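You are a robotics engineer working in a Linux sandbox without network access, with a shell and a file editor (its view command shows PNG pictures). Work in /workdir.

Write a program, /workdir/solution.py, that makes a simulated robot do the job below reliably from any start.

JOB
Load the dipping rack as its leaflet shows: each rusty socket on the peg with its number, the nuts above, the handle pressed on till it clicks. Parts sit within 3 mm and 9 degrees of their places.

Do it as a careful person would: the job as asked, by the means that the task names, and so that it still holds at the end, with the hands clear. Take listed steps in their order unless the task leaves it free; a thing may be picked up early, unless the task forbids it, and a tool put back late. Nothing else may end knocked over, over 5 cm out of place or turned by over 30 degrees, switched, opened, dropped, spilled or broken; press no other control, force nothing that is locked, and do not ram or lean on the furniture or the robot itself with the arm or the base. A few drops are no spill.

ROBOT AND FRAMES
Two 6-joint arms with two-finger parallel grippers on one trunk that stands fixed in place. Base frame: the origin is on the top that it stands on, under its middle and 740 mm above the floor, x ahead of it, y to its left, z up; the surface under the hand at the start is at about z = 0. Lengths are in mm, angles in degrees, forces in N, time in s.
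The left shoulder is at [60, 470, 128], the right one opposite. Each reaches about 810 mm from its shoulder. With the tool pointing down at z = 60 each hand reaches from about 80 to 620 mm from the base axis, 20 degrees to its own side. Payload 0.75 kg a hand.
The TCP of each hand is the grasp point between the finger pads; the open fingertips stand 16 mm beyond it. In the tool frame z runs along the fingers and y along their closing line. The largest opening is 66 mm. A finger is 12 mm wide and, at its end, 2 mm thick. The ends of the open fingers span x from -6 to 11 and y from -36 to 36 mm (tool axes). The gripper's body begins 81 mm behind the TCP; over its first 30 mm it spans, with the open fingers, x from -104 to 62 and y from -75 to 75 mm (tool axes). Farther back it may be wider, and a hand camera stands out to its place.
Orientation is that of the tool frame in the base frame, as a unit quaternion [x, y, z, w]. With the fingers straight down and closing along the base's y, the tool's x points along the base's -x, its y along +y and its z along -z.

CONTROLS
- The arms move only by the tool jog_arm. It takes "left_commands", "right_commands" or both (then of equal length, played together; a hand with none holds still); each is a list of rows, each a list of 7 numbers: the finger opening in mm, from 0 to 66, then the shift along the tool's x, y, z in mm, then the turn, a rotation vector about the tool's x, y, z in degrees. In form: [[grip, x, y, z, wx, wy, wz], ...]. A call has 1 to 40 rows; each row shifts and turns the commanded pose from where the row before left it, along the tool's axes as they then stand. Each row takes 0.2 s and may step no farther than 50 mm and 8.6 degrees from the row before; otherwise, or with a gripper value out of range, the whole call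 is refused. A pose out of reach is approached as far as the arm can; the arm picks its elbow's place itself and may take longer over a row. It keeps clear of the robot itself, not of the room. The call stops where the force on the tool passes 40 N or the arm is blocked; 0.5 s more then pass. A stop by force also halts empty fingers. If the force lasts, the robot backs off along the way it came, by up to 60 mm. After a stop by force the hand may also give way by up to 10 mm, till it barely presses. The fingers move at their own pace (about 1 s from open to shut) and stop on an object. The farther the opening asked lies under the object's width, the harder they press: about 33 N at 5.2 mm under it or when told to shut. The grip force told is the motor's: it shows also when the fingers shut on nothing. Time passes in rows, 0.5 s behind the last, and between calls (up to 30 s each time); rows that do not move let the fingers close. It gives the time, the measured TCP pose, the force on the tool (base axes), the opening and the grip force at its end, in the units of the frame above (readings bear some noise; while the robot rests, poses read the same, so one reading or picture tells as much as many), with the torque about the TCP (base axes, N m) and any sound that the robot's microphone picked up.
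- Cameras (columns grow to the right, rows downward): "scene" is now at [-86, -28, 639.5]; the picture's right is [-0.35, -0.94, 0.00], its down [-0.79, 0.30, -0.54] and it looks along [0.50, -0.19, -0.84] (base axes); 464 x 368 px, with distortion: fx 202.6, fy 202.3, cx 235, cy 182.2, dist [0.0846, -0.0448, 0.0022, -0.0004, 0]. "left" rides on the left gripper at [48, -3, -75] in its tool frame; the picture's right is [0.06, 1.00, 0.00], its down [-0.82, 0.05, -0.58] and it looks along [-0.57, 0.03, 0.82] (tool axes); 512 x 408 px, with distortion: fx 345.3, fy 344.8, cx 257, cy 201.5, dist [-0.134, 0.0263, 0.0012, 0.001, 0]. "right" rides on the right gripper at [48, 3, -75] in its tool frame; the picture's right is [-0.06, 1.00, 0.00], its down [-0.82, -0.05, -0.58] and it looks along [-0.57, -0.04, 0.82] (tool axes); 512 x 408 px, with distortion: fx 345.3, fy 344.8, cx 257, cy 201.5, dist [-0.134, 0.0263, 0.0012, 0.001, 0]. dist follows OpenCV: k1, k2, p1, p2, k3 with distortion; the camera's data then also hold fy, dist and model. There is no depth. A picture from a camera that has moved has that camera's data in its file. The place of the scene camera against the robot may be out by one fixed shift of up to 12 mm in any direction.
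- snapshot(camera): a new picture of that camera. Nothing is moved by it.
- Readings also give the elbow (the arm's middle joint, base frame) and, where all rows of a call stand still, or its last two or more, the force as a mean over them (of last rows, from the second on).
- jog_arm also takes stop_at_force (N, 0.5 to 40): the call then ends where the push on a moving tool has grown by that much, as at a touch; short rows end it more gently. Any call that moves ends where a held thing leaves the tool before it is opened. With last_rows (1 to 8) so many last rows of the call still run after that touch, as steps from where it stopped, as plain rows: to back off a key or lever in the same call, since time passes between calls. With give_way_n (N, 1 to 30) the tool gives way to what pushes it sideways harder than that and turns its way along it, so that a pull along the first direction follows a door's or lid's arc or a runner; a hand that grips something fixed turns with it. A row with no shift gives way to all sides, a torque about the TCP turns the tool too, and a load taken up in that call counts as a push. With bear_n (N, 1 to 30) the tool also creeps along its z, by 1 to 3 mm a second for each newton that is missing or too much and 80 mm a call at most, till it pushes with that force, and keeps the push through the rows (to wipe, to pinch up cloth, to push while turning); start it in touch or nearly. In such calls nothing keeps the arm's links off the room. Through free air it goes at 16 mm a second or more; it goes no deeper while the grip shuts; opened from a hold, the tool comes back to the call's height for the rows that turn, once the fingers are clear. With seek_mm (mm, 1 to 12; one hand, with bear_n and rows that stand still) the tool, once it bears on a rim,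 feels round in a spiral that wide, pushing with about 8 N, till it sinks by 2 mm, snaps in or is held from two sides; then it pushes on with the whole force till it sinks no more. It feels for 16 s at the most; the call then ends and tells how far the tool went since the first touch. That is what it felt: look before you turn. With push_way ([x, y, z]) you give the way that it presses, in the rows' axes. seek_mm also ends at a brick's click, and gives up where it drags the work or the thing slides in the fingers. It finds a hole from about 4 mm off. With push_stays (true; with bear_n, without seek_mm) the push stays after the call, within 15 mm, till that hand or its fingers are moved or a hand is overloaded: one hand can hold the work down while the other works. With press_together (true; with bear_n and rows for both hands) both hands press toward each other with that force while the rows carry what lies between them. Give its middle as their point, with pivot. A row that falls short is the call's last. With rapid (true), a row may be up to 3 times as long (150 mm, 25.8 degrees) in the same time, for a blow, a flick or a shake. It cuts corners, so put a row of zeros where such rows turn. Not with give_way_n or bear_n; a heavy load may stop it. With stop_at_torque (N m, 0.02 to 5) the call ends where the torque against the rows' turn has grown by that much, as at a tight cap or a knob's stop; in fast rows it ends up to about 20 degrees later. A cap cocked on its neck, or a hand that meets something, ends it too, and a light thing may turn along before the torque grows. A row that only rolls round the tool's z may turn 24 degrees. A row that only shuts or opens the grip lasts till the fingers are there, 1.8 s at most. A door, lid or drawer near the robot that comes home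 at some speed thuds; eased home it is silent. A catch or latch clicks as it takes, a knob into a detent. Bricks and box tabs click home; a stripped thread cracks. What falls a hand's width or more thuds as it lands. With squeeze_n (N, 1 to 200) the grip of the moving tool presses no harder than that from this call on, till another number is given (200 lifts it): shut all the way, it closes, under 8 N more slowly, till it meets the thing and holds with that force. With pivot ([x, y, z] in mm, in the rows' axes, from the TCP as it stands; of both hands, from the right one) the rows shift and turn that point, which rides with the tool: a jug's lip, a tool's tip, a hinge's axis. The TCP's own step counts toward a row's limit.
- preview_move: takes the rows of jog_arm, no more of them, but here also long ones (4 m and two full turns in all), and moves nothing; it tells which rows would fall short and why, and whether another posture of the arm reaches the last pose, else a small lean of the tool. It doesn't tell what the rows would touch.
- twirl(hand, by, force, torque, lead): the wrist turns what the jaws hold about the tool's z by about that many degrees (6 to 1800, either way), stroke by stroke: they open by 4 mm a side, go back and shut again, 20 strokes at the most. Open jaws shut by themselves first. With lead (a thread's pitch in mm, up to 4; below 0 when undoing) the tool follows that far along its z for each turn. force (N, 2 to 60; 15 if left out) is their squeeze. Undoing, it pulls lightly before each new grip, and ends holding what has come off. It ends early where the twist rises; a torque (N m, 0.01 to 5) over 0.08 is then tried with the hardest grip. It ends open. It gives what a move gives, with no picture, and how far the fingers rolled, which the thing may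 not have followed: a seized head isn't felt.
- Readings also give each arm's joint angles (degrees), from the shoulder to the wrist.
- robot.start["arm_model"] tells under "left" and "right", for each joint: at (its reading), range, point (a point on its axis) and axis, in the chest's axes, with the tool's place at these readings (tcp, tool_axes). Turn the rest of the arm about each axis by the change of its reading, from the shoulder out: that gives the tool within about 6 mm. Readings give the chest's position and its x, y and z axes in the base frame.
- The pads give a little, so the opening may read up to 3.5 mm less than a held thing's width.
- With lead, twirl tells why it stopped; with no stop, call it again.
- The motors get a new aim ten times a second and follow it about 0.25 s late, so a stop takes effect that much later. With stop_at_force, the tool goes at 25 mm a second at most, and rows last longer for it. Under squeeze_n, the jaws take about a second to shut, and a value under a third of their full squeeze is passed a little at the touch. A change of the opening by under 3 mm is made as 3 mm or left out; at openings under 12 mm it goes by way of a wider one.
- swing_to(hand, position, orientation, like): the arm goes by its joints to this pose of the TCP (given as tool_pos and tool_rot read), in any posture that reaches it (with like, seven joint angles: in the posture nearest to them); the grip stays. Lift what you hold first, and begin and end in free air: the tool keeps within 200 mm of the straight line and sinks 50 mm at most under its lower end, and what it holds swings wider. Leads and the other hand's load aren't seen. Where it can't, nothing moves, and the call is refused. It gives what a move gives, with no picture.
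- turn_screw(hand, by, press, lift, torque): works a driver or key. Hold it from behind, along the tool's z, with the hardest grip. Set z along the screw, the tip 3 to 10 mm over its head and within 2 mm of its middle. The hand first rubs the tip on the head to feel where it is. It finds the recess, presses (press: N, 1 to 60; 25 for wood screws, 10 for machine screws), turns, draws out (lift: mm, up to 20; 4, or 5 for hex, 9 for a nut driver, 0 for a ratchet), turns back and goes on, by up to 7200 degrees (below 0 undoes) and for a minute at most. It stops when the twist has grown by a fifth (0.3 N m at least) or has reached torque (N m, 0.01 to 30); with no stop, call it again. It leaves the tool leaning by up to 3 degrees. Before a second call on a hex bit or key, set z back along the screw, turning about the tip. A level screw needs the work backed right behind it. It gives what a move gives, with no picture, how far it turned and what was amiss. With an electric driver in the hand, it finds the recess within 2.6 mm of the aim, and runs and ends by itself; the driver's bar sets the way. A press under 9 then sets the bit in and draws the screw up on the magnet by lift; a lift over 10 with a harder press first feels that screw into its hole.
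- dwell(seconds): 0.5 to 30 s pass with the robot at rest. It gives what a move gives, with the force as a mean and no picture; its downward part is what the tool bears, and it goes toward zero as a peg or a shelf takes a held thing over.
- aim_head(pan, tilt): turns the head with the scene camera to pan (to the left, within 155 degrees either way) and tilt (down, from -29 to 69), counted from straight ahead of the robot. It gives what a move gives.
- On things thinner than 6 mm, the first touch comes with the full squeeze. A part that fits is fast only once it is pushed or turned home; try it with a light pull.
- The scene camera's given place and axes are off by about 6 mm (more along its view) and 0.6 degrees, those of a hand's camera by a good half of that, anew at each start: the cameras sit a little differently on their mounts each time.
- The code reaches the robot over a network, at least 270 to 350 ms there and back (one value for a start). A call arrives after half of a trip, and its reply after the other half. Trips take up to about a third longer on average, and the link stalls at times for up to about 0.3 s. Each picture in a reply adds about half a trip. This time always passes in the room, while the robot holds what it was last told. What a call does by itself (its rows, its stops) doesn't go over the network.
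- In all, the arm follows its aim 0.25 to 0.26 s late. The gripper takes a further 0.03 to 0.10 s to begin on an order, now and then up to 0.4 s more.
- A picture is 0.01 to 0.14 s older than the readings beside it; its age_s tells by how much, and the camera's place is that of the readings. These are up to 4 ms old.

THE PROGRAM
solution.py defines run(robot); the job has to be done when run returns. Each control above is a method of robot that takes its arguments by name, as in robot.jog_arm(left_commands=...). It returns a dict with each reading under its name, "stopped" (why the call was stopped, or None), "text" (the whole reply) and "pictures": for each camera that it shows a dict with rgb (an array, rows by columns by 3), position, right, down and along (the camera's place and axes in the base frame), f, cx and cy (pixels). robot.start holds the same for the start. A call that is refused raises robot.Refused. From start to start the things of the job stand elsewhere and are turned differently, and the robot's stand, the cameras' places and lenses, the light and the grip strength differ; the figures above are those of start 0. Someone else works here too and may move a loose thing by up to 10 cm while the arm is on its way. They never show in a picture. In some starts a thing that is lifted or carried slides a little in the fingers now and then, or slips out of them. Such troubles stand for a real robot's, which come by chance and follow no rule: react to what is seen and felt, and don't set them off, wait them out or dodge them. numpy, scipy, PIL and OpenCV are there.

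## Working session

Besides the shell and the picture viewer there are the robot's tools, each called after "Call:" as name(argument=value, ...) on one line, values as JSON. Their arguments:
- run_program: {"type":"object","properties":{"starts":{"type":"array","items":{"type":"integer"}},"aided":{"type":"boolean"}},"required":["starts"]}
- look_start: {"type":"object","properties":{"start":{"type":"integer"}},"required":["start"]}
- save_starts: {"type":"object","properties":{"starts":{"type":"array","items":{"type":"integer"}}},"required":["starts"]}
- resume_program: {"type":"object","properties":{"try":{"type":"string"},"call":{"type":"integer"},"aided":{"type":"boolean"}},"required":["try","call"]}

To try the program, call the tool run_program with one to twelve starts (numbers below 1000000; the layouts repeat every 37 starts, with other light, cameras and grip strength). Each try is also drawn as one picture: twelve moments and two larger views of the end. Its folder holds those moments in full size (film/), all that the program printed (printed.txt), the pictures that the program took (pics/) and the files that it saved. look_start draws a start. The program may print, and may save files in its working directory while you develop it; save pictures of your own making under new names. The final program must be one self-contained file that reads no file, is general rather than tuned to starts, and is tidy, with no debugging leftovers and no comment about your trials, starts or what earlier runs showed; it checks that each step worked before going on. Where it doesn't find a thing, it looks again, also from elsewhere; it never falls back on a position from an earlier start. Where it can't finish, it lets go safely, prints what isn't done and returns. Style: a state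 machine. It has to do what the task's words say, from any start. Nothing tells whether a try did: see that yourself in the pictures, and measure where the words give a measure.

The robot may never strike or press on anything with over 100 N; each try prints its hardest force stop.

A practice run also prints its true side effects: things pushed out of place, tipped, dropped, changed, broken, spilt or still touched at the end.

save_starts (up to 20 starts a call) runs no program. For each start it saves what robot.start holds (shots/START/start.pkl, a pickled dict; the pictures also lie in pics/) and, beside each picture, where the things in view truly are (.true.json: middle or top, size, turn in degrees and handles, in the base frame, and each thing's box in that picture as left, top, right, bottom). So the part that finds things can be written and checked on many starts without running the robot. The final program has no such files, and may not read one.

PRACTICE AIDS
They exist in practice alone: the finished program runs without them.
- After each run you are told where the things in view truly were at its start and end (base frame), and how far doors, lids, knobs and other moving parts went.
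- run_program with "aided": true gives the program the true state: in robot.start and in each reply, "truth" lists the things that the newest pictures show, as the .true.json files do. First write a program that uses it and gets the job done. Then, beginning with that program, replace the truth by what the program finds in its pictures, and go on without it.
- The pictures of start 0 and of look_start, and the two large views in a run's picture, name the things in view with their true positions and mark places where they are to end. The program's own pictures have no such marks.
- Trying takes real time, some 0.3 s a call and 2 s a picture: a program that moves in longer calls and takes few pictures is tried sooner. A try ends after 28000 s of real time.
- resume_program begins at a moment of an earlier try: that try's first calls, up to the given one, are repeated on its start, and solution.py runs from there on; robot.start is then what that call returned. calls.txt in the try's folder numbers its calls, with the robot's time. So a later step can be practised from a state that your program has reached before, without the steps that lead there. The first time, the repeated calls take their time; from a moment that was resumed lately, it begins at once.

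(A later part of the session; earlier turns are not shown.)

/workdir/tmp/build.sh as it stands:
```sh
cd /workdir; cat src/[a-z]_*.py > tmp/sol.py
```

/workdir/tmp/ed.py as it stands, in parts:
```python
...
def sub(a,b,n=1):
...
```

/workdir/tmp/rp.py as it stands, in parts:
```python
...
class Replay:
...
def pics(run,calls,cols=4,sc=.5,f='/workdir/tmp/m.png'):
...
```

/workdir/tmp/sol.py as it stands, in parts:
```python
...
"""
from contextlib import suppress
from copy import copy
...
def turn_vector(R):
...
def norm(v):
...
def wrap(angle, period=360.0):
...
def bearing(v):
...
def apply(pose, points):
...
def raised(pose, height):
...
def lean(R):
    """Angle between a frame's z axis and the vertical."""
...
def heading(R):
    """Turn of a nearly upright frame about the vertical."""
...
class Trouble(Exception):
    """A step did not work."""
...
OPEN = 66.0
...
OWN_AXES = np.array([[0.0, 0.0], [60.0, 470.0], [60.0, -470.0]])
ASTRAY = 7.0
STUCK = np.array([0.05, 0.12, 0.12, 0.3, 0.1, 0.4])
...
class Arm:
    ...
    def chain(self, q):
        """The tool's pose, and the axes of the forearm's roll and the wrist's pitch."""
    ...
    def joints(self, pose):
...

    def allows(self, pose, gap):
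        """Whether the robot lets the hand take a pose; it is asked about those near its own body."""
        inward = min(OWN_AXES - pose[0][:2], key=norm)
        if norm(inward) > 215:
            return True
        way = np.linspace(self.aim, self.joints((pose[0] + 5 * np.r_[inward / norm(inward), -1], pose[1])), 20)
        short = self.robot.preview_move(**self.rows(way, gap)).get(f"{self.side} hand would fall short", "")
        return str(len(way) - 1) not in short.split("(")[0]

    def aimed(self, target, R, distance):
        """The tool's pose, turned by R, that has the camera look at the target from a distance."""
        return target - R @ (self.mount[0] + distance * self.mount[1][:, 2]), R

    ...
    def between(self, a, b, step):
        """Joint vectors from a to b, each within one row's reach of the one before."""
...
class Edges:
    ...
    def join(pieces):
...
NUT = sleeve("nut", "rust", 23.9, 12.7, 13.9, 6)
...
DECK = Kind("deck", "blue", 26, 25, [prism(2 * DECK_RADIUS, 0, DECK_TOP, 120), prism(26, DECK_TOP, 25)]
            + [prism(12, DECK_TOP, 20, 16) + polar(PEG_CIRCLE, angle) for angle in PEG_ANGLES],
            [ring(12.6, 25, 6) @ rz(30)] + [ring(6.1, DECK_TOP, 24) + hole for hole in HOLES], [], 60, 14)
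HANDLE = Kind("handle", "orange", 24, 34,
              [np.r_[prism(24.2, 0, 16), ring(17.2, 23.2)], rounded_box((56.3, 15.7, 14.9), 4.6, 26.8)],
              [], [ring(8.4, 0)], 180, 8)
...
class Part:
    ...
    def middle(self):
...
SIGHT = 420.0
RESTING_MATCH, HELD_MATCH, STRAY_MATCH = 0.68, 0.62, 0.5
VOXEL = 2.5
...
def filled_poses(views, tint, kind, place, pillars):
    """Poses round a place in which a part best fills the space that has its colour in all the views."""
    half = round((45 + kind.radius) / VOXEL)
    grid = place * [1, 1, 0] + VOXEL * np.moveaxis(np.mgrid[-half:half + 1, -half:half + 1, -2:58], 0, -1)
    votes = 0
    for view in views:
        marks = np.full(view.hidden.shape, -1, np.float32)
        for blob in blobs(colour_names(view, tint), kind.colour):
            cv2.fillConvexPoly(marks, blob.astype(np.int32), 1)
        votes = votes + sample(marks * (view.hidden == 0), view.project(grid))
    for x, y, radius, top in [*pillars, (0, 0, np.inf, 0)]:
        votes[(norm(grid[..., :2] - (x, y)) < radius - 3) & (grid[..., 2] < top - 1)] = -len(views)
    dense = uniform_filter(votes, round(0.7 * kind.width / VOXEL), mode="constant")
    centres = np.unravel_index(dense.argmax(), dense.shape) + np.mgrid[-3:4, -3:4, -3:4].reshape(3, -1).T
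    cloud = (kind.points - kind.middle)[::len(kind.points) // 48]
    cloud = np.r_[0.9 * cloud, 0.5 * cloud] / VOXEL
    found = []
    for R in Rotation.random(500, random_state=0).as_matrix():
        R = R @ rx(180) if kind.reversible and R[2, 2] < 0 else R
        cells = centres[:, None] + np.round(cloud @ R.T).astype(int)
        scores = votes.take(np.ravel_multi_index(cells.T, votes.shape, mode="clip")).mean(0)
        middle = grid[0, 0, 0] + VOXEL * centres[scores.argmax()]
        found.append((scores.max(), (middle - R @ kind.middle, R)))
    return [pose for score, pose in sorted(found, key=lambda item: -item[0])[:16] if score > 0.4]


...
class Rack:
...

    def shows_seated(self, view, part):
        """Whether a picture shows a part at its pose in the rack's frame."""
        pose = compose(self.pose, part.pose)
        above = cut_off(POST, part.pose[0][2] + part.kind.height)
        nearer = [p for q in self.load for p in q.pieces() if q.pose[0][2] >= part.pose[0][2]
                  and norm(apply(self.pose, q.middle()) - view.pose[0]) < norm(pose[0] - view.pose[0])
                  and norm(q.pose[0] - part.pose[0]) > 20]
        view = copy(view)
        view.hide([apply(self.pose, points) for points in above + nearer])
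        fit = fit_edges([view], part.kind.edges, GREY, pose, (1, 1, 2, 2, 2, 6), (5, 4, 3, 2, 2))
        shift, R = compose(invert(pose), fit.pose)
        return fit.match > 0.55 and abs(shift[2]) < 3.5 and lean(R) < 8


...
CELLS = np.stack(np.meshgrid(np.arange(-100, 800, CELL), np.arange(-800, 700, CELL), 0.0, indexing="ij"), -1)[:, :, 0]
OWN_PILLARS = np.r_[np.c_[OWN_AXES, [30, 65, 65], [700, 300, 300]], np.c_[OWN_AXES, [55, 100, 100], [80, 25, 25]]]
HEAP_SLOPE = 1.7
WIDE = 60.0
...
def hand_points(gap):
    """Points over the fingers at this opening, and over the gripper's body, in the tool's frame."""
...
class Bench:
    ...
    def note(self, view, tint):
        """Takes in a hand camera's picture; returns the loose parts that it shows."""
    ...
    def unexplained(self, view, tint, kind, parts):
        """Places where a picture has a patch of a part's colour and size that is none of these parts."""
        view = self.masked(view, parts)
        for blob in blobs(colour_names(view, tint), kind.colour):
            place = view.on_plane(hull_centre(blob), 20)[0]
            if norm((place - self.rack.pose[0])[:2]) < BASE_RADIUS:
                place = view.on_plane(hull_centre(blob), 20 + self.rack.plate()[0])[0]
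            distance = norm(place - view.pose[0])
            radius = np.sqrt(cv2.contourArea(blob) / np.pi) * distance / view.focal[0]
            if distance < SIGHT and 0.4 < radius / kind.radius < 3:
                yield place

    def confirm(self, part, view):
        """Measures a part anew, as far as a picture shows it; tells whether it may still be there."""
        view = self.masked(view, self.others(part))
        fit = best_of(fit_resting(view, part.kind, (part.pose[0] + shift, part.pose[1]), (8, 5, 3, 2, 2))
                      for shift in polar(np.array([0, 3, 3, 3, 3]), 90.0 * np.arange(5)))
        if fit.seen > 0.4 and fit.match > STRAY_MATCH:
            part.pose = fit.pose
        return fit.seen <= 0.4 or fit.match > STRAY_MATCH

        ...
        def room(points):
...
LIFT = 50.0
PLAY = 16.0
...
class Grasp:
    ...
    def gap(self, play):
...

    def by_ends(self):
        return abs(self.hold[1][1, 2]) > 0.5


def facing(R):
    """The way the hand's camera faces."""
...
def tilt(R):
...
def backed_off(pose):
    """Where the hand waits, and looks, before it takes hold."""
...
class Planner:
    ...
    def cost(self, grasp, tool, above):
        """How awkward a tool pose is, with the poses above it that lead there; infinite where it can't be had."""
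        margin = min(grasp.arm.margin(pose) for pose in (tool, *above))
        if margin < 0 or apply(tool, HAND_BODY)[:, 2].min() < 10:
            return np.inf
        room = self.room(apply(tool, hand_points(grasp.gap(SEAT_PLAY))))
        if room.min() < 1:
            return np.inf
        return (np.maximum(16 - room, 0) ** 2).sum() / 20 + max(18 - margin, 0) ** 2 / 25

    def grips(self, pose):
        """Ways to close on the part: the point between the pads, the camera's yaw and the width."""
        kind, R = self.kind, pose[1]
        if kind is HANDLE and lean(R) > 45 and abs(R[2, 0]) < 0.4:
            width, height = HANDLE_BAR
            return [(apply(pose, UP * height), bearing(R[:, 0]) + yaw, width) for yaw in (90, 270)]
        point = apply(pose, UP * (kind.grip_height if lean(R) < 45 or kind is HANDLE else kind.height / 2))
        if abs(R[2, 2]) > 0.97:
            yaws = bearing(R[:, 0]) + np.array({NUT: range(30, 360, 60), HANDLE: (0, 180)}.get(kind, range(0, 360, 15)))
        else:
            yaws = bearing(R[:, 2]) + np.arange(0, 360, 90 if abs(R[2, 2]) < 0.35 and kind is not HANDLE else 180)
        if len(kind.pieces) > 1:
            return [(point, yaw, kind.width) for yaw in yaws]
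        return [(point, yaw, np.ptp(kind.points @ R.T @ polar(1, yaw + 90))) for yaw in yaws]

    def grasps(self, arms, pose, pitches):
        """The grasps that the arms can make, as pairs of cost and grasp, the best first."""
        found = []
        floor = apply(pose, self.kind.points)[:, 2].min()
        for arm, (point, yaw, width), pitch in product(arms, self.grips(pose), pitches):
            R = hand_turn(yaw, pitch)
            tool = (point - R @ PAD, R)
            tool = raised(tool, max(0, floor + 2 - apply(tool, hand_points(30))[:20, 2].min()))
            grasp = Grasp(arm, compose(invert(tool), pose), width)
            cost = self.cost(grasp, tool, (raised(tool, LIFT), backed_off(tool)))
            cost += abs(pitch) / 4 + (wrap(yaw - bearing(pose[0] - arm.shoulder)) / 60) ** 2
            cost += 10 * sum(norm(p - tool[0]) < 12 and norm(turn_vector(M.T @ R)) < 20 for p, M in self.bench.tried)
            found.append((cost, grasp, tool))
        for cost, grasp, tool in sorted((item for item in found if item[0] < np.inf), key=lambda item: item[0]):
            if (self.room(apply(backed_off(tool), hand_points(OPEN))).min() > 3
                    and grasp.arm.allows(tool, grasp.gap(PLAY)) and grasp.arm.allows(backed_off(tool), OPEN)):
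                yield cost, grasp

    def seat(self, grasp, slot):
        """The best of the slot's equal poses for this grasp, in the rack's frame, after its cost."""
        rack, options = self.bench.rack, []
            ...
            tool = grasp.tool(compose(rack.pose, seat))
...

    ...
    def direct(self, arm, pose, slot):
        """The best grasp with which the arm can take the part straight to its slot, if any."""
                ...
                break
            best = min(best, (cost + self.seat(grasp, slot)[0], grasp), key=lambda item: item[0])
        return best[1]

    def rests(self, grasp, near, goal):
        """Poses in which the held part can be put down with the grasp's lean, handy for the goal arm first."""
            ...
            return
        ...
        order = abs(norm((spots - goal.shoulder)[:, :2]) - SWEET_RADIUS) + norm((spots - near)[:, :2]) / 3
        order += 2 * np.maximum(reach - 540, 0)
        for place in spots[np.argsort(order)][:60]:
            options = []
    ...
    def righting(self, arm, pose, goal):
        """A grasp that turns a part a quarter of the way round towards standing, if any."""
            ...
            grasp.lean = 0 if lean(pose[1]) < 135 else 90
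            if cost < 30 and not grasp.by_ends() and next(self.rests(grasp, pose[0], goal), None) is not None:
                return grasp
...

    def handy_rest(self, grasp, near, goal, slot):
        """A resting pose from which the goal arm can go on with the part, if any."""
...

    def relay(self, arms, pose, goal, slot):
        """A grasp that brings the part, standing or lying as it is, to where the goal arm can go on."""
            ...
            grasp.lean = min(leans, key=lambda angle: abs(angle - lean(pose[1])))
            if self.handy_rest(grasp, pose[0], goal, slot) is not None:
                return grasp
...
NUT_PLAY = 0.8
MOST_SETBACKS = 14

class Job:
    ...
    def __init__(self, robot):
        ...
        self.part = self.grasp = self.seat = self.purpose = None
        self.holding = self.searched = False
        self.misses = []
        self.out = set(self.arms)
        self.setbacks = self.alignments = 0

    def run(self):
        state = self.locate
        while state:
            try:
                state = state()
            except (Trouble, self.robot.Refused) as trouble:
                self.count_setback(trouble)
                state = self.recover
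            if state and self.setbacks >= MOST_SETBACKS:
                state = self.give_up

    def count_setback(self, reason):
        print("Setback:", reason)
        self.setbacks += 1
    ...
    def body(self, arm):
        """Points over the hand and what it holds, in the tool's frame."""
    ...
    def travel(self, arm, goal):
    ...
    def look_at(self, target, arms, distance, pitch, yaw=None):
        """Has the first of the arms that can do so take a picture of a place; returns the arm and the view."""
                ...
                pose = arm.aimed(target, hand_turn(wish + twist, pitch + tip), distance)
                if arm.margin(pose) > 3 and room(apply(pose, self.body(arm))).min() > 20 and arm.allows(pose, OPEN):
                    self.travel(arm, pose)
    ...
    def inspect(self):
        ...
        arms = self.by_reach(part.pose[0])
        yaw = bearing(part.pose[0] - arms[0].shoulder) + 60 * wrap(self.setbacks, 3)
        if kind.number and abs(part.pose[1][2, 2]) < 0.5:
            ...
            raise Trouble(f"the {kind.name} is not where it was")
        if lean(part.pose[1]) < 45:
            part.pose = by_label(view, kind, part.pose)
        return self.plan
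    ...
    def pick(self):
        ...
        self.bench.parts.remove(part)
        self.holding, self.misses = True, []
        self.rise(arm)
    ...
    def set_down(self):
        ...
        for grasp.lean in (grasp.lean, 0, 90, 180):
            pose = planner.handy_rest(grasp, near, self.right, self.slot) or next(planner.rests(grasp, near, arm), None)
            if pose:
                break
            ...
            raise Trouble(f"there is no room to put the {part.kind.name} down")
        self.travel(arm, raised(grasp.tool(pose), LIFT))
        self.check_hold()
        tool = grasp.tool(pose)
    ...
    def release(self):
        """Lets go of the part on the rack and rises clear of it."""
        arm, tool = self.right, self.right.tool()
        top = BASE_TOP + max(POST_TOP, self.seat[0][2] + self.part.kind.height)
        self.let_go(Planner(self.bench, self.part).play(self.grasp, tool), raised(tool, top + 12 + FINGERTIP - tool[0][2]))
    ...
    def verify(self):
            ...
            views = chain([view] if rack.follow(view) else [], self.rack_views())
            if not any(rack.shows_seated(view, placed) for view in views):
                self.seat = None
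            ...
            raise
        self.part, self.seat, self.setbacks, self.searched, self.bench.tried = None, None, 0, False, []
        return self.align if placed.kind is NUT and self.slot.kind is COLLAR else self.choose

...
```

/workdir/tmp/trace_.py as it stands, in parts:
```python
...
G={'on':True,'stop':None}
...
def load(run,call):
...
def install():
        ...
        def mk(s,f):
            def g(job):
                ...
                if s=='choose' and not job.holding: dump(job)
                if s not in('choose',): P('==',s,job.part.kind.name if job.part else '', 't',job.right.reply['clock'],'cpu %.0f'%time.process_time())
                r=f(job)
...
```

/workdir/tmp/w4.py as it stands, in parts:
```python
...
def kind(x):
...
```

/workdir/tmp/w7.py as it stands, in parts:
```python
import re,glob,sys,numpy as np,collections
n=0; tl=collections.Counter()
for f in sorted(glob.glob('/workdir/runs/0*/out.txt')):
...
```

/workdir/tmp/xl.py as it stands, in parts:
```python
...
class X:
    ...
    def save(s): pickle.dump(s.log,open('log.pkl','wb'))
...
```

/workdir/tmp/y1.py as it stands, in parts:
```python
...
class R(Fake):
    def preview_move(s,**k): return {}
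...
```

```bash
cd /workdir; python - <<'E'
import pickle,re,glob,numpy as np
L=pickle.load(open(sorted(glob.glob('runs/024*/x.pkl'))[-1],'rb')); rs=np.linspace(174,90,29)
print(L[2][1][:400])
for k,s,way in L:
    rows=[int(v) for v in re.findall(r'\d+',s.split('(')[0])]
    f=next((r for r in rows if r>10),None)
    print(k[:5],rows[:1],rows[-1:],len(rows),f and (int(rs[f-11]),way[f-1][[0,1,2,3,4]].round().astype(int).tolist()),re.findall(r'row \d+: (.{22})',s))
E
```

```text
row 34, 37, 38 (row 34: the arm would meet the robot's body; short by 3.0 mm and 0.0 degrees; no clear posture reaches the last pose from here)
(0, -60, -24, 36, 10) [17] [38] 11 (156, [-21, -7, 147, 17, 60]) ['the arm would meet the']
(0, -30, -24, 36, 10) [27] [38] 6 (126, [-12, -8, 149, 8, 63]) ['the arm would meet the']
(0, 0, -24, 36, 10) [34] [38] 3 (105, [0, -11, 151, 0, 63]) ['the arm would meet the']
(0, 30, -24, 36, 10) [27] [38] 6 (126, [12, -8, 149, -8, 63]) ['the arm would meet the']
(0, 60, -24, 36, 10) [17] [38] 11 (156, [21, -7, 147, -17, 60]) ['the arm would meet the']
(0, -60, -36, 36, 10) [22] [38] 9 (141, [-28, 1, 145, 20, 67]) ['the arm would meet the']
(0, -30, -36, 36, 10) [29] [38] 5 (120, [-15, 2, 144, 9, 70]) ['the arm would meet the']
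(0, 0, -36, 36, 10) [37] [38] 2 (96, [0, -1, 147, 0, 70]) ['the arm would meet the']
(0, 30, -36, 36, 10) [29] [38] 5 (120, [15, 2, 144, -9, 70]) ['the arm would meet the']
(0, 60, -36, 36, 10) [22] [38] 9 (141, [28, 1, 145, -20, 67]) ['the arm would meet the']
(0, -60, -48, 36, 10) [22] [38] 9 (141, [-32, 11, 140, 21, 74]) ['the arm would meet the']
(0, -30, -48, 36, 10) [31] [38] 4 (114, [-18, 11, 140, 10, 77]) ['the arm would meet the']
(0, 0, -48, 36, 10) [38] [38] 1 (93, [0, 10, 142, 0, 76]) ['the arm would meet the']
(0, 30, -48, 36, 10) [31] [38] 4 (114, [18, 11, 140, -10, 77]) ['the arm would meet the']
(0, 60, -48, 36, 10) [23] [38] 8 (138, [32, 10, 141, -21, 74]) ['the arm would meet the']
(30, -60, -24, 36, 10) [18] [37] 13 (153, [9, -7, 148, 17, 60]) ['the arm would meet the']
(30, -30, -24, 36, 10) [29] [37] 6 (120, [17, -9, 150, 8, 62]) ['the arm would meet the']
(30, 0, -24, 36, 10) [37] [37] 1 (96, [30, -12, 153, 0, 63]) ['the arm would meet the']
(30, 30, -24, 36, 10) [27] [37] 7 (126, [42, -8, 149, -8, 63]) ['the arm would meet the']
(30, 60, -24, 36, 10) [17] [39] 23 (156, [51, -7, 147, -17, 60]) ['the arm would meet the']
(30, -60, -36, 36, 10) [22] [37] 11 (141, [2, 1, 145, 20, 67]) ['the arm would meet the']
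(30, -30, -36, 36, 10) [31] [37] 4 (114, [14, 1, 145, 9, 69]) ['the arm would meet the']
(30, 0, -36, 36, 10) [36] [37] 2 (99, [30, 0, 147, 0, 70]) ['the arm would meet the']
(30, 30, -36, 36, 10) [29] [37] 5 (120, [45, 2, 144, -9, 70]) ['the arm would meet the']
(30, 60, -36, 36, 10) [21] [39] 19 (144, [58, 1, 145, -20, 67]) ['the arm would meet the']
(30, -60, -48, 36, 10) [23] [37] 10 (138, [-2, 10, 141, 21, 74]) ['the arm would meet the']
(30, -30, -48, 36, 10) [34] [37] 2 (105, [12, 10, 141, 9, 76]) ['the arm would meet the']
(30, 0, -48, 36, 10) [] [] 0 None []
(30, 30, -48, 36, 10) [31] [37] 4 (114, [48, 11, 140, -10, 77]) ['the arm would meet the']
(30, 60, -48, 36, 10) [22] [39] 18 (141, [62, 11, 140, -21, 74]) ['the arm would meet the']
(60, -60, -24, 36, 10) [18] [37] 14 (153, [39, -7, 148, 17, 60]) ['the arm would meet the']
(60, -30, -24, 36, 10) [26] [37] 9 (129, [48, -8, 148, 8, 63]) ['the arm would meet the']
(60, 0, -24, 36, 10) [34] [37] 3 (105, [60, -11, 151, 0, 63]) ['the arm would meet the']
(60, 30, -24, 36, 10) [30] [39] 10 (117, [73, -10, 150, -8, 62]) ['the arm would meet the']
(60, 60, -24, 36, 10) [22] [39] 18 (141, [82, -9, 150, -17, 60]) ['the arm would meet the']
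(60, -60, -36, 36, 10) [21] [37] 12 (144, [32, 1, 145, 20, 67]) ['the arm would meet the']
(60, -30, -36, 36, 10) [28] [37] 7 (123, [45, 2, 143, 9, 70]) ['the arm would meet the']
(60, 0, -36, 36, 10) [36] [37] 2 (99, [60, 0, 147, 0, 70]) ['the arm would meet the']
(60, 30, -36, 36, 10) [32] [39] 8 (111, [76, 0, 146, -9, 69]) ['the arm would meet the']
(60, 60, -36, 36, 10) [24] [39] 16 (135, [89, 0, 146, -19, 67]) ['the arm would meet the']
(60, -60, -48, 36, 10) [22] [37] 11 (141, [28, 11, 140, 21, 74]) ['the arm would meet the']
(60, -30, -48, 36, 10) [31] [37] 5 (114, [42, 11, 140, 10, 77]) ['the arm would meet the']
(60, 0, -48, 36, 10) [37] [37] 1 (96, [60, 10, 141, 0, 76]) ['the arm would meet the']
(60, 30, -48, 36, 10) [35] [39] 5 (102, [78, 10, 142, -9, 76]) ['the arm would meet the']
(60, 60, -48, 36, 10) [26] [39] 14 (129, [93, 10, 143, -20, 74]) ['the arm would meet the']
(0, 30, -36, 36, 5) [29] [38] 5 (120, [15, 3, 144, -9, 69]) ['the arm would meet the']
(0, 30, -36, 36, 20) [29] [38] 5 (120, [15, 0, 144, -9, 72]) ['the arm would meet the']
(0, 30, -36, 36, 40) [27] [38] 6 (126, [15, -3, 141, -9, 77]) ['the arm would meet the']
(0, 30, -36, 36, 60) [27] [38] 6 (126, [15, -7, 140, -9, 82]) ['the arm would meet the']
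(0, 30, -36, 0, 10) [29] [38] 5 (120, [15, 2, 144, -9, 70]) ['the arm would meet the']
(0, 30, -36, 20, 10) [29] [38] 5 (120, [15, 2, 144, -9, 70]) ['the arm would meet the']
(0, 30, -36, 66, 10) [29] [38] 5 (120, [15, 2, 144, -9, 70]) ['the arm would meet the']
(0, 150, 36, 36, 10) [27] [39] 13 (126, [-15, 1, 144, 9, 71]) ['the arm would meet the']
(0, -150, 36, 36, 10) [28] [39] 12 (123, [15, 1, 144, -9, 70]) ['the arm would meet the']
```

```bash
cd /workdir/tmp; cp -r ../src src_021; python - <<'E'
from ed import *
between('    def allows(self, pose, gap):','    def aimed(','''    def allows(self, poses, gap):
        """Whether the robot lets the hand take these poses; it is asked about those near its own body."""
        p, R = poses[0]
        inward = min(OWN_AXES - p[:2], key=norm)
        if norm(inward) > OWN_SPACE:
            return True
        inward = np.r_[inward / norm(inward), -0.7]
        clear = self.joints((p - 90 * inward, R))
        goals = [self.joints((p + 4 * inward, R)) for p, R in poses]
        way = [*np.linspace(self.aim, clear, 16)[1:], *np.linspace(clear, goals[0], 5)[1:-1], *goals]
        short = self.robot.preview_move(**self.rows(way, gap)).get(f"{self.side} hand would fall short", "")
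        return all(int(row) <= 15 for row in re.findall(r"\\d+", short.split("(")[0]))

''')
sub('ASTRAY = 7.0','OWN_SPACE = 215.0\nASTRAY = 7.0')
sub('from contextlib import suppress','import re\nfrom contextlib import suppress')
sub('and arm.allows(pose, OPEN):','and arm.allows([pose], OPEN):')
sub('[30, 65, 65], [700, 300, 300]','[30, 70, 70], [700, 300, 300]')
# planner
sub('''        return (np.maximum(16 - room, 0) ** 2).sum() / 20 + max(18 - margin, 0) ** 2 / 25
''','''        tried = sum(norm(p - tool[0]) < 12 and norm(turn_vector(R.T @ tool[1])) < 20 for p, R in self.bench.tried)
        return (np.maximum(16 - room, 0) ** 2).sum() / 20 + max(18 - margin, 0) ** 2 / 25 + 10 * tried
''')
sub('''            cost += 10 * sum(norm(p - tool[0]) < 12 and norm(turn_vector(M.T @ R)) < 20 for p, M in self.bench.tried)
''','''            cost += 10 * (self.kind is NUT and width > NUT.width + 1)
''')
sub('''np.array({NUT: range(30, 360, 60), HANDLE: (0, 180)}.get(kind, range(0, 360, 15)))''','''np.arange(0, 360, 180 if kind is HANDLE else 15)''')
between('''        for cost, grasp, tool in sorted((item for item in found''','''    def seat(self''','''        for cost, grasp, tool in sorted(found, key=lambda item: item[0])[:60]:
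            if cost < np.inf and self.room(apply(backed_off(tool), hand_points(OPEN))).min() > 3:
                if pose is not self.part.pose or grasp.allowed(pose):
                    yield cost, grasp

''')
sub('''    def by_ends(self):''','''    def allowed(self, pose):
        tool = self.tool(pose)
        return self.arm.allows([backed_off(tool), tool, raised(tool, LIFT)], self.gap(PLAY))

    def by_ends(self):''')
sub('''            best = min(best, (cost + self.seat(grasp, slot)[0], grasp), key=lambda item: item[0])
''','''            if grasp.width < self.kind.width + 1:
                best = min(best, (cost + self.seat(grasp, slot)[0], grasp), key=lambda item: item[0])
''')
sub('''        order += 2 * np.maximum(reach - 540, 0)
''','''        order += 2 * np.maximum(reach - 540, 0) + 2 * np.maximum(OWN_SPACE - norm(spots[:, None, :2] - OWN_AXES), 0).max(1)
''')
between('    def handy_rest(self','    def relay(','''    def handy_rests(self, grasp, near, goal, slot):
        """Resting poses from which the goal arm can go on with the part."""
        for pose in islice(self.rests(grasp, near, goal), 60):
            if self.direct(goal, pose, slot) if grasp.lean < 45 else self.righting(goal, pose, goal):
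                yield pose

''')
sub('if self.handy_rest(grasp, pose[0], goal, slot) is not None:','if any(self.handy_rests(grasp, pose[0], goal, slot)):')
sub('and next(self.rests(grasp, pose[0], goal), None) is not None:','and any(self.rests(grasp, pose[0], goal)):')
sub('''            pose = planner.handy_rest(grasp, near, self.right, self.slot) or next(planner.rests(grasp, near, arm), None)
''','''            poses = chain(planner.handy_rests(grasp, near, self.right, self.slot), planner.rests(grasp, near, arm))
            pose = next(filter(grasp.allowed, islice(poses, 80)), None)
''')
sub('''        self.travel(arm, raised(grasp.tool(pose), LIFT))
''','''        self.bench.tried.append(grasp.tool(pose))
        self.travel(arm, raised(grasp.tool(pose), LIFT))
''')
# strays
sub('[::len(kind.points) // 48]','[::len(kind.points) // 48 or 1]')
sub('RESTING_MATCH, HELD_MATCH, STRAY_MATCH = 0.68, 0.62, 0.5','RESTING_MATCH, HELD_MATCH, STRAY_MATCH, KNOWN_MATCH = 0.68, 0.62, 0.7, 0.55')
sub('''        if fit.seen > 0.4 and fit.match > STRAY_MATCH:''','''        if fit.seen > 0.4 and fit.match > KNOWN_MATCH:''')
sub('''        return fit.seen <= 0.4 or fit.match > STRAY_MATCH''','''        return fit.seen <= 0.4 or fit.match > KNOWN_MATCH''')
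sub('''            if distance < SIGHT and 0.4 < radius / kind.radius < 3:''','''            if distance < SIGHT and place[1] < WORK_EDGE and 0.4 < radius / kind.radius < 3:''')
sub('HEAP_SLOPE = 1.7','WORK_EDGE = 310.0\nHEAP_SLOPE = 1.7')
# seated
sub('''    def shows_seated(self, view, part):
        """Whether a picture shows a part at its pose in the rack's frame."""''','''    def shows_seated(self, view, part, match):
        """Whether a picture shows a part at its pose in the rack's frame, with at least this match."""''')
sub('''        return fit.match > 0.55 and abs(shift[2]) < 3.5 and lean(R) < 8''','''        square = part.kind is not NUT or abs(heading(R)) < 7
        return fit.match > match and fit.seen > 0.3 and abs(shift[2]) < 3.5 and lean(R) < 8 and square''')
sub('''            if not any(rack.shows_seated(view, placed) for view in views):''','''            if not any(rack.shows_seated(view, placed, KNOWN_MATCH if self.felt else STRAY_MATCH) for view in views):''')
sub('self.holding = self.searched = False','self.holding = self.felt = self.searched = False')
sub('self.holding, self.misses = True, []','self.holding, self.felt, self.misses = True, False, []')
sub('''        arm, tool = self.right, self.right.tool()
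        top =''','''        self.felt, tool = True, self.right.tool()
        top =''')
# inspect
between('''        yaw = bearing(part.pose[0] - arms[0].shoulder) + 60 * wrap''','''        if lean(part.pose[1]) < 45:
            part.pose = by_label''','''        yaw, twists = bearing(part.pose[0] - arms[0].shoulder) + 60 * wrap(self.setbacks, 3), (0, 60, -60)
        if kind.number and abs(part.pose[1][2, 2]) < 0.5:
            yaw, twists = yaw + wrap(bearing(part.pose[1][:, 2]) - yaw, 180), (0, 30, -30)
        for twist in twists:
            arm, view = self.look_at(part.middle(), arms, 250 if kind is DECK else 200, 0, yaw + twist)
            part.distance = np.inf
            shown = view and part in self.bench.note(view, arm.tint)
            if shown or part not in self.bench.parts:
                break
        if not shown or part.kind is not kind:
            self.bench.parts = [p for p in self.bench.parts if p is not part or p.kind is not kind]
            raise Trouble(f"the {kind.name} is not where it was")
''')
# bound
between('''        state = self.locate
        while state:''','''    def count_setback''','''        state = self.locate
        while state:
            self.steps += 1
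            try:
                state = state()
            except (Trouble, self.robot.Refused) as trouble:
                self.count_setback(trouble)
                state = self.recover
            if state and (self.setbacks >= MOST_SETBACKS or self.steps >= MOST_STEPS):
                state = self.give_up

''')
sub('self.setbacks = self.alignments = 0','self.steps = self.setbacks = self.alignments = 0')
sub('MOST_SETBACKS = 14','MOST_SETBACKS, MOST_STEPS = 14, 150')
sub('''        self.part, self.seat, self.setbacks, self.searched, self.bench.tried = None, None, 0, False, []
''','''        self.part, self.seat, self.searched, self.bench.tried = None, None, False, []
        self.steps = self.setbacks = 0
''')
E
bash build.sh; python -m pyflakes sol.py 2>&1 | head; sed -i "s/job.right.reply\['clock'\]/max(a.reply['clock'] for a in job.arms)/" trace_.py; timeout 500 python y1.py | tail -10 | cut -c1-230
```

```text
python3.13: No module named pyflakes
(179, -465) set_down right fc 26 tilt 36 q2 -4 0.4s | (179, -465) set_down right fc -12 tilt 36 q2 -3 0.4s | (179, -465) set_down right fc 7 tilt 36 q2 -3 0.3s | 
(98, -340) set_down right fc 15 tilt 36 q2 -0 0.4s | (98, -340) set_down right fc -22 tilt 36 q2 -1 0.4s | (98, -340) set_down right fc -4 tilt 36 q2 0 0.4s | 
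(190, -509) set_down right fc -12 tilt 36 q2 -0 0.4s | (190, -509) set_down right fc 6 tilt 36 q2 0 0.4s | (190, -509) set_down right fc 25 tilt 36 q2 -1 0.4s | 
(141, -341) set_down right fc -26 tilt 36 q2 1 0.4s | (141, -341) set_down right fc -8 tilt 24 q2 -8 0.4s | (141, -341) set_down right fc 12 tilt 24 q2 -8 0.4s | 
(167, -334) set_down right fc -21 tilt 24 q2 -5 0.4s | (167, -334) set_down right fc -2 tilt 24 q2 -5 0.4s | (167, -334) set_down right fc 17 tilt 24 q2 -5 0.4s | 
(246, -429) carry right fc 17 tilt 12 q2 -13 0.1s | (246, -429) carry right fc -22 tilt 12 q2 -13 0.1s | (246, -429) carry right fc -2 tilt 12 q2 -12 0.1s | 
(207, -347) carry right fc -10 tilt 12 q2 -12 0.1s | (207, -347) carry right fc 10 tilt 12 q2 -12 0.1s | (207, -347) carry right fc -29 tilt 12 q2 -13 0.1s | 
(91, -280) carry right fc 9 tilt 12 q2 -12 0.1s | (91, -280) carry right fc 28 tilt 12 q2 -13 0.1s | (91, -280) carry right fc -11 tilt 12 q2 -12 0.1s | 
(93, -17) carry right fc -115 tilt 12 q2 20 0.2s | (93, -17) carry right fc -95 tilt 12 q2 23 0.1s | (93, -17) carry right fc -75 tilt 12 q2 27 0.2s | 
(450, -450) carry right fc 27 tilt 0 q2 13 0.1s | (450, -450) carry right fc -13 tilt 0 q2 13 0.1s | (450, -450) carry right fc 7 tilt 0 q2 13 0.1s | 
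```

```bash
cd /workdir; grep -n "parts\|socket 1[24]" runs/021_start24/out.txt | head -24 | cut -c1-200; grep -n "parts " runs/021_start17/out.txt | cut -c1-220; awk -F'[][]' '$2>=5780 || /Setback/ && p {print; p=1; next} {p=0}' runs/021_start17/out.txt | cut -c1-120 | head -50
```

```text
5:[71]   parts 16 ['collar', 'deck', 'handle', 'nut', 'nut', 'nut', 'nut', 'nut', 'nut', 'socket 12', 'socket 12', 'socket 17', 'socket 19', 'socket 22', 'socket 24', 'tube']
193:[873]   STRAY socket 14 [ 494. -127.   20.] 4 m 0.62 s 1.00 [ 499.7 -126.3   10.5] lean 1.4 hd -80.4
194:[873] == plan_shift socket 14 t 784.0 cpu 39
196:[873] == pick socket 14 t 784.0 cpu 40
202:[888] == set_down socket 14 t 809.6 cpu 41
204:[899] == inspect socket 14 t 829.3 cpu 42
205:Setback: the socket 14 is not where it was
206:[901] == recover socket 14 t 831.0 cpu 42
207:[902] == search socket 14 t 833.4 cpu 42
208:[912]   STRAY socket 14 [ 416. -217.   20.] 4 m 0.51 s 1.00 [ 418.8 -217.     8.8] lean 169.6 hd 55.3
209:[912] == plan_shift socket 14 t 854.9 cpu 45
211:[912] == pick socket 14 t 854.9 cpu 48
214:Setback: the socket 14 is not where it was
215:[914] == recover socket 14 t 869.0 cpu 49
216:[916] == inspect socket 14 t 872.4 cpu 49
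217:Setback: the socket 14 is not where it was
218:[918] == recover socket 12 t 875.1 cpu 49
219:[919] == search socket 12 t 877.6 cpu 49
220:[929]   STRAY socket 14 [ 414. -212.   20.] 4 m 0.53 s 1.00 [ 419.9 -217.8    7.7] lean 12.1 hd 114.7
221:[929] == plan_shift socket 14 t 898.9 cpu 52
223:[929] == pick socket 14 t 898.9 cpu 53
228:Setback: the fingers did not close on the socket 14
229:[938] == recover socket 14 t 917.7 cpu 53
230:[941] == inspect socket 14 t 923.3 cpu 53
5:[72]   parts 16 ['collar', 'collar', 'deck', 'handle', 'nut', 'nut', 'nut', 'nut', 'nut', 'nut', 'socket 12', 'socket 14', 'socket 17', 'socket 19', 'socket 22', 'socket 24']
[5785]   centre miss [ 0.6  0.1  0.6 -0.3 -0.6  0.4]
[5786]   gap 54.8
[5788]   held m 0.93 d [ 0.9 -1.  -1.8] turn [ 0.6  0.4 -0.1]
[5788] == set_down handle t 3305.7 cpu 123
[5790]   DROP handle at [ 434. -209.   74.] rack [ 319. -103.   11.] None
Setback: injected drop
[5790] == recover handle t 3311.4 cpu 123
[5792] == search handle t 3314.9 cpu 123
[5794] == inspect handle t 3318.2 cpu 124
[5796]   at [ 461.  -208.2   15.1] lean 103.0 hd 91.8
[5796] == plan handle t 3323.0 cpu 124
[5796] == plan_shift handle t 3323.0 cpu 124
[5796]    set_down right facing 2 tilt 0 lean 103 width 56.0
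[5796] == pick handle t 3323.0 cpu 124
[5798]   confirm m 0.87 s 1.00 d [ 0.1 -2.4  0.2]
[5798]   play 16
[5808]   centre miss [ 0.3 -0.  -0.6  0.   0.3 -0.3]
[5809]   gap 54.8
[5811]   held m 0.89 d [-0.3 -0.9  0.1] turn [-0.2  0.5  0.3]
[5811] == set_down handle t 3345.2 cpu 124
[5813]   held m 0.89 d [-0.  0.  0.] turn [-0.2 -0.1 -0.1]
[5819]   creep False miss [0.5 0.  1.7] F 12.4/3.0
[5822] == inspect handle t 3363.8 cpu 124
[5824]   at [ 408.8 -268.7   14.5] lean 103.0 hd 134.9
[5824] == plan handle t 3366.6 cpu 125
[5824] == plan_shift handle t 3366.6 cpu 125
[5824]    set_down right facing 45 tilt 40 lean 0 width 56.0
[5824] == pick handle t 3366.6 cpu 125
[5826]   confirm m 0.81 s 1.00 d [-0.7 -3.2  0.1]
[5826]   play 16
[5831]   creep False miss [1.5 1.  4.3] F 7.5/0.0
Setback: the hand did not get down to the handle
[5831] == recover handle t 3378.6 cpu 125
[5833] == inspect handle t 3382.1 cpu 125
[5835]   at [ 408.8 -272.    13.3] lean 103.0 hd 134.0
[5835] == plan handle t 3385.7 cpu 125
[5835] == plan_shift handle t 3385.7 cpu 125
[5835]    set_down right facing 44 tilt 0 lean 103 width 56.0
[5835] == pick handle t 3385.7 cpu 125
[5837]   confirm m 0.86 s 1.00 d [0.3 1.2 0.5]
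[5837]   play 16
[5845]   centre miss [-1.1 -0.6 -0.7 -0.1  0.3 -0.6]
[5846]   gap 54.8
[5848]   held m 0.90 d [ 0.2 -0.9 -1.4] turn [-0.1  0.3  0. ]
[5848] == set_down handle t 3404.8 cpu 125
[5850]   held m 0.91 d [ 0.  -0.  -0.1] turn [0.2 0.1 0.1]
[5856]   creep False miss [ 0.6 -0.3  1.9] F 6.7/1.1
[5859] == inspect handle t 3422.7 cpu 125
[5861]   at [ 404.8 -264.7   13.1] lean 103.1 hd 105.3
[5861] == plan handle t 3425.6 cpu 126
```

```bash
cd /workdir; awk -F'[][]' '$2>=5861 || /Setback/ && p {print; p=1; next} {p=0}' runs/021_start17/out.txt | grep -v "play 16\|== plan " | cut -c1-130 | head -42
```

```text
[5861]   at [ 404.8 -264.7   13.1] lean 103.1 hd 105.3
[5861] == plan_shift handle t 3425.6 cpu 126
[5861]    set_down right facing 15 tilt 40 lean 0 width 56.0
[5861] == pick handle t 3425.6 cpu 126
Setback: the right arm stopped: stopped in row 13 (right hand): the force on the tool passed its limit at 40 N (the readings are f
[5862] == recover handle t 3429.9 cpu 126
[5863] == inspect handle t 3431.1 cpu 126
[5865]   at [ 404.9 -263.    14.7] lean 103.1 hd 104.9
[5865] == plan_shift handle t 3434.2 cpu 126
[5865]    set_down right facing 15 tilt 0 lean 103 width 56.0
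[5865] == pick handle t 3434.2 cpu 126
[5867]   confirm m 0.88 s 1.00 d [-0.5 -1.1  0.3]
[5875]   centre miss [ 0.3 -0.1 -1.  -0.1 -0.   0.5]
[5876]   gap 54.8
[5878]   held m 0.89 d [-0.2 -0.8 -0.1] turn [-0.2  0.2  0. ]
[5878] == set_down handle t 3452.0 cpu 126
[5880]   held m 0.90 d [-0.  0.  0.] turn [-0.1  0.   0. ]
[5886]   creep False miss [0.  0.1 1.6] F 9.8/1.3
[5889] == inspect handle t 3470.0 cpu 126
[5891]   at [ 411.9 -273.3   14.1] lean 103.1 hd 149.6
[5891] == plan_shift handle t 3472.2 cpu 127
[5891]    set_down right facing -120 tilt 42 lean 0 width 56.0
[5891] == pick handle t 3472.2 cpu 127
[5893]   confirm m 0.94 s 1.00 d [-3.5 -2.4  0.2]
[5899]   creep False miss [0.2 0.1 0.3] F 8.5/-1.4
[5900]   gap 54.8
[5902]   held m 0.89 d [ 0.  -0.9 -1.1] turn [ 0.3  0.8 -0.3]
[5902] == set_down handle t 3491.9 cpu 127
[5904]   held m 0.92 d [ 0.1  0.  -0.1] turn [-0.3  0.2 -0.2]
[5910]   creep False miss [-1.6  0.4  2.1] F 7.6/0.7
[5913] == inspect handle t 3511.0 cpu 127
[5915]   at [ 421.8 -262.    -1.4] lean 0.1 hd 43.4
[5915]    carry right facing 43 tilt 12 lean 0 width 24.0
[5915] == pick handle t 3514.8 cpu 127
[5917]   confirm m 0.90 s 1.00 d [ 0.2 -0.8  0.6]
[5923]   creep False miss [-3.1 -2.7  0.5] F 6.6/0.8
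Setback: the hand did not get down to the handle
[5923] == recover handle t 3526.7 cpu 127
[5926] == inspect handle t 3532.5 cpu 127
[5928]   at [ 420.8 -260.5   -0.7] lean 0.0 hd 43.5
[5928]    carry right facing 44 tilt 12 lean 0 width 24.0
[5928] == pick handle t 3535.2 cpu 127
```

```bash
cd /workdir/tmp; python - <<'E'
from rp import *
np.set_printoptions(suppress=True,linewidth=150)
st,log=pickle.load(open('/workdir/runs/021_start17/log.pkl','rb'))
for i in list(range(5860,5863))+list(range(5917,5924)):
    n,kw,r=log[i]
    if n=='jog_arm': print(i+1,len(kw['right_commands']),r['right_tool_pos'],r['right_wrist_force'],r['right_joint angles'],r['right_finger_gap'],r['stopped'] and r['stopped'][:200])
R=Replay('021_start17')
ims=[]
for c in (5826,5861,5893,5917,5928):
    ims.append(cv2.resize(np.array(Image.open(R.pics[c-1,'right']).convert('RGB'))[::-1,::-1],(307,245)))
Image.fromarray(np.hstack(ims)).save('m.png')
E
ls ../runs/021_start17/st | sort -n | tail -9 | tr '\n' ' '
```

```text
5862 13 [445.6, -237.0, 71.9] [0.1, 2.3, 2.6] [28.9, 54.0, 0.0, 41.8, 6.1, 123.4, 16.2] 66.0 stopped in row 13 (right hand): the force on the tool passed its limit at 40 N (the readings are from after the stop); the commanded pose is now the measured one
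5863 2 [445.7, -237.4, 71.9] [1.8, 2.3, 3.1] [28.9, 54.0, 0.0, 41.9, 6.0, 123.4, 16.1] 66.0 None
5918 2 [416.0, -263.1, 68.1] [-4.4, -2.7, -1.3] [28.9, 9.7, 0.0, 110.4, 3.5, 47.5, -17.4] 39.8 None
5919 5 [420.3, -257.6, 44.5] [-3.1, -2.0, 0.8] [29.5, 13.4, 0.0, 110.3, 3.1, 44.4, -18.1] 39.8 None
5920 2 [426.4, -255.1, 37.6] [1.0, 0.4, 1.1] [29.7, 14.5, 0.0, 110.3, 2.1, 42.0, -16.6] 39.8 None
5921 2 [421.2, -258.2, 29.6] [1.1, 0.8, 1.9] [29.7, 14.7, 0.0, 111.9, 2.1, 40.7, -16.7] 39.8 None
5922 2 [420.2, -259.8, 18.6] [-0.7, -0.3, 0.8] [29.7, 16.1, 0.0, 112.1, 1.8, 40.2, -16.4] 39.8 None
5923 1 [419.9, -259.9, 17.1] [-5.4, -3.6, 6.6] [29.7, 16.3, 0.0, 112.1, 1.9, 40.1, -16.9] 39.8 None
5924 2 [419.5, -260.1, 17.1] [-2.0, -0.9, -0.5] [29.6, 16.3, 0.0, 112.0, 2.2, 40.2, -17.2] 45.8 None
1453.pkl 1489.pkl 5749.pkl 5792.pkl 5794.pkl 5833.pkl 5863.pkl 5926.pkl 5983.pkl 
```

View /workdir/tmp/m.png

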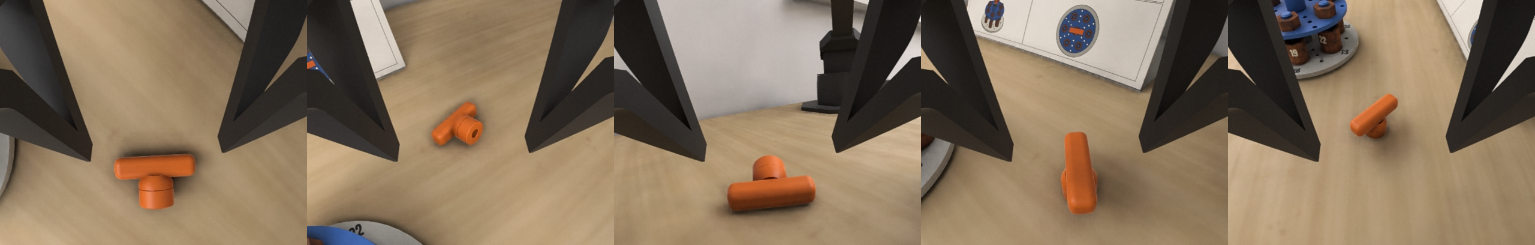

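```bash
cd /workdir/tmp; python - <<'E'
from rp import *
np.set_printoptions(suppress=True,linewidth=170)
for f in glob.glob('/workdir/shots/17/pics/*.true.json'):
    for t in json.load(open(f))['things']:
        if not any(w in t['name'] for w in ('socket','rusty','tube','collar','handle','deck')): print(t)
class R:
    Refused=Exception
G['robot']=R()
job=load('021_start17',5863); arm=job.right
print(arm.q.round(1),arm.tool()[0].round(),facing(arm.tool()[1]),tilt(arm.tool()[1]))
pts=apply(arm.tool(),hand_points(66)); h=job.bench.heaps
cell=np.round((pts-CELLS[0,0])[:,:2]/CELL).astype(int); under=h[cell[:,0],cell[:,1]]
k=np.argsort(pts[:,2]-under)[:3]; print(pts[k].round(),under[k].round()); print('farthest',pts[np.argsort(-pts[:,0])[:3]].round())
for y in range(-120,-341,-30):
    j=int((y+800)/10); print(y,''.join('%4d'%h[i,j] if job.bench.covered[i,j] else ('   .' if job.bench.bare[i,j] else '   ?') for i in range(54,78,1)))
print('x   ',''.join('%4d'%(i*10-100) for i in range(54,78)))
E
```

```text
[ 28.9  53.8  42.1   6.  123.2  16.1] [ 446. -242.   77.] 15.147074184145481 40.32048693574319
[[ 432. -205.   75.]
 [ 448. -196.   75.]
 [ 453. -192.   78.]] [0. 0. 0.]
farthest [[ 629. -229.  228.]
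 [ 623. -210.  227.]
 [ 618. -190.  227.]]
-120    . -34 -34 -34 -34   .   .   .   .   . -17  -1  -1 -17 -34 -17 -10   5  -1 -10 -17 -10 -10 -17
-150    .   . -34 -34 -34 -34   .   .   .   . -17  -1  14   5 -10 -17 -10 -10 -17 -10   5  12   5  -1
-180    .   . -34 -34 -34 -34   .   .   .   . -17  -1   5  -1   5  12  28  37  30  37  45  52  54  47
-210  -34 -34 -34 -34 -34 -34 -34   .   .   . -17 -17 -10 -17 -10   5  21  30  30  30  30  30  30  30
-240  -34 -34 -34 -34 -34 -34 -34   .   .   . -34 -34 -17 -17 -17 -17 -17 -17 -17 -17 -17 -17 -17 -17
-270  -34 -34 -34 -34 -34 -34 -34 -34   .   .   .   .   .   .   .   .   .   .   . -34 -34 -34 -34 -34
-300  -34 -34 -34 -34 -34 -34 -34 -34   .   .   .   .   .   .   .   .   .   .   .   .   .   .   .   .
-330  -34 -34 -34 -34 -34 -34   .   .   .   .   .   .   .   .   .   .   .   .   .   .   .   .   .   .
x     440 450 460 470 480 490 500 510 520 530 540 550 560 570 580 590 600 610 620 630 640 650 660 670
```

```bash
cd /workdir/tmp; cat > z2.py <<'E'
from rp import *
class R:
    Refused=Exception
G['robot']=R()
ims=[]
for n in (12,14,15,16,17,18,19,20,21,23,24):
    run=f'021_start{n}'; c=sorted(int(f.split('/')[-1][:-4]) for f in glob.glob(f'/workdir/runs/{run}/st/*.pkl'))[0]
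    job=load(run,c); b=job.bench
    if len(sys.argv)>1: b.map_heaps()
    im=np.zeros(b.bare.shape+(3,),np.uint8); im[b.bare]=(200,180,130); im[b.covered&~b.bare]=(90,90,255)
    h=np.clip(b.heaps,0,200); im[h>0]=np.stack([255-0*h,255-h*1.2,255-h*1.2],-1)[h>0].astype(np.uint8)
    for p in b.parts: im[tuple(np.round((p.middle()-CELLS[0,0])[:2]/CELL).astype(int))]=(0,0,0)
    im=cv2.resize(im[::-1,::-1][:,15:-5],None,fx=2.6,fy=2.6,interpolation=cv2.INTER_NEAREST); cv2.putText(im,str(n),(2,14),0,.5,(0,255,0),1); ims.append(im)
ims.append(ims[0]*0)
Image.fromarray(np.vstack([np.hstack(ims[i:i+4]) for i in (0,4,8)])).save('m.png')
E
python z2.py
```

```text
(no output)
```

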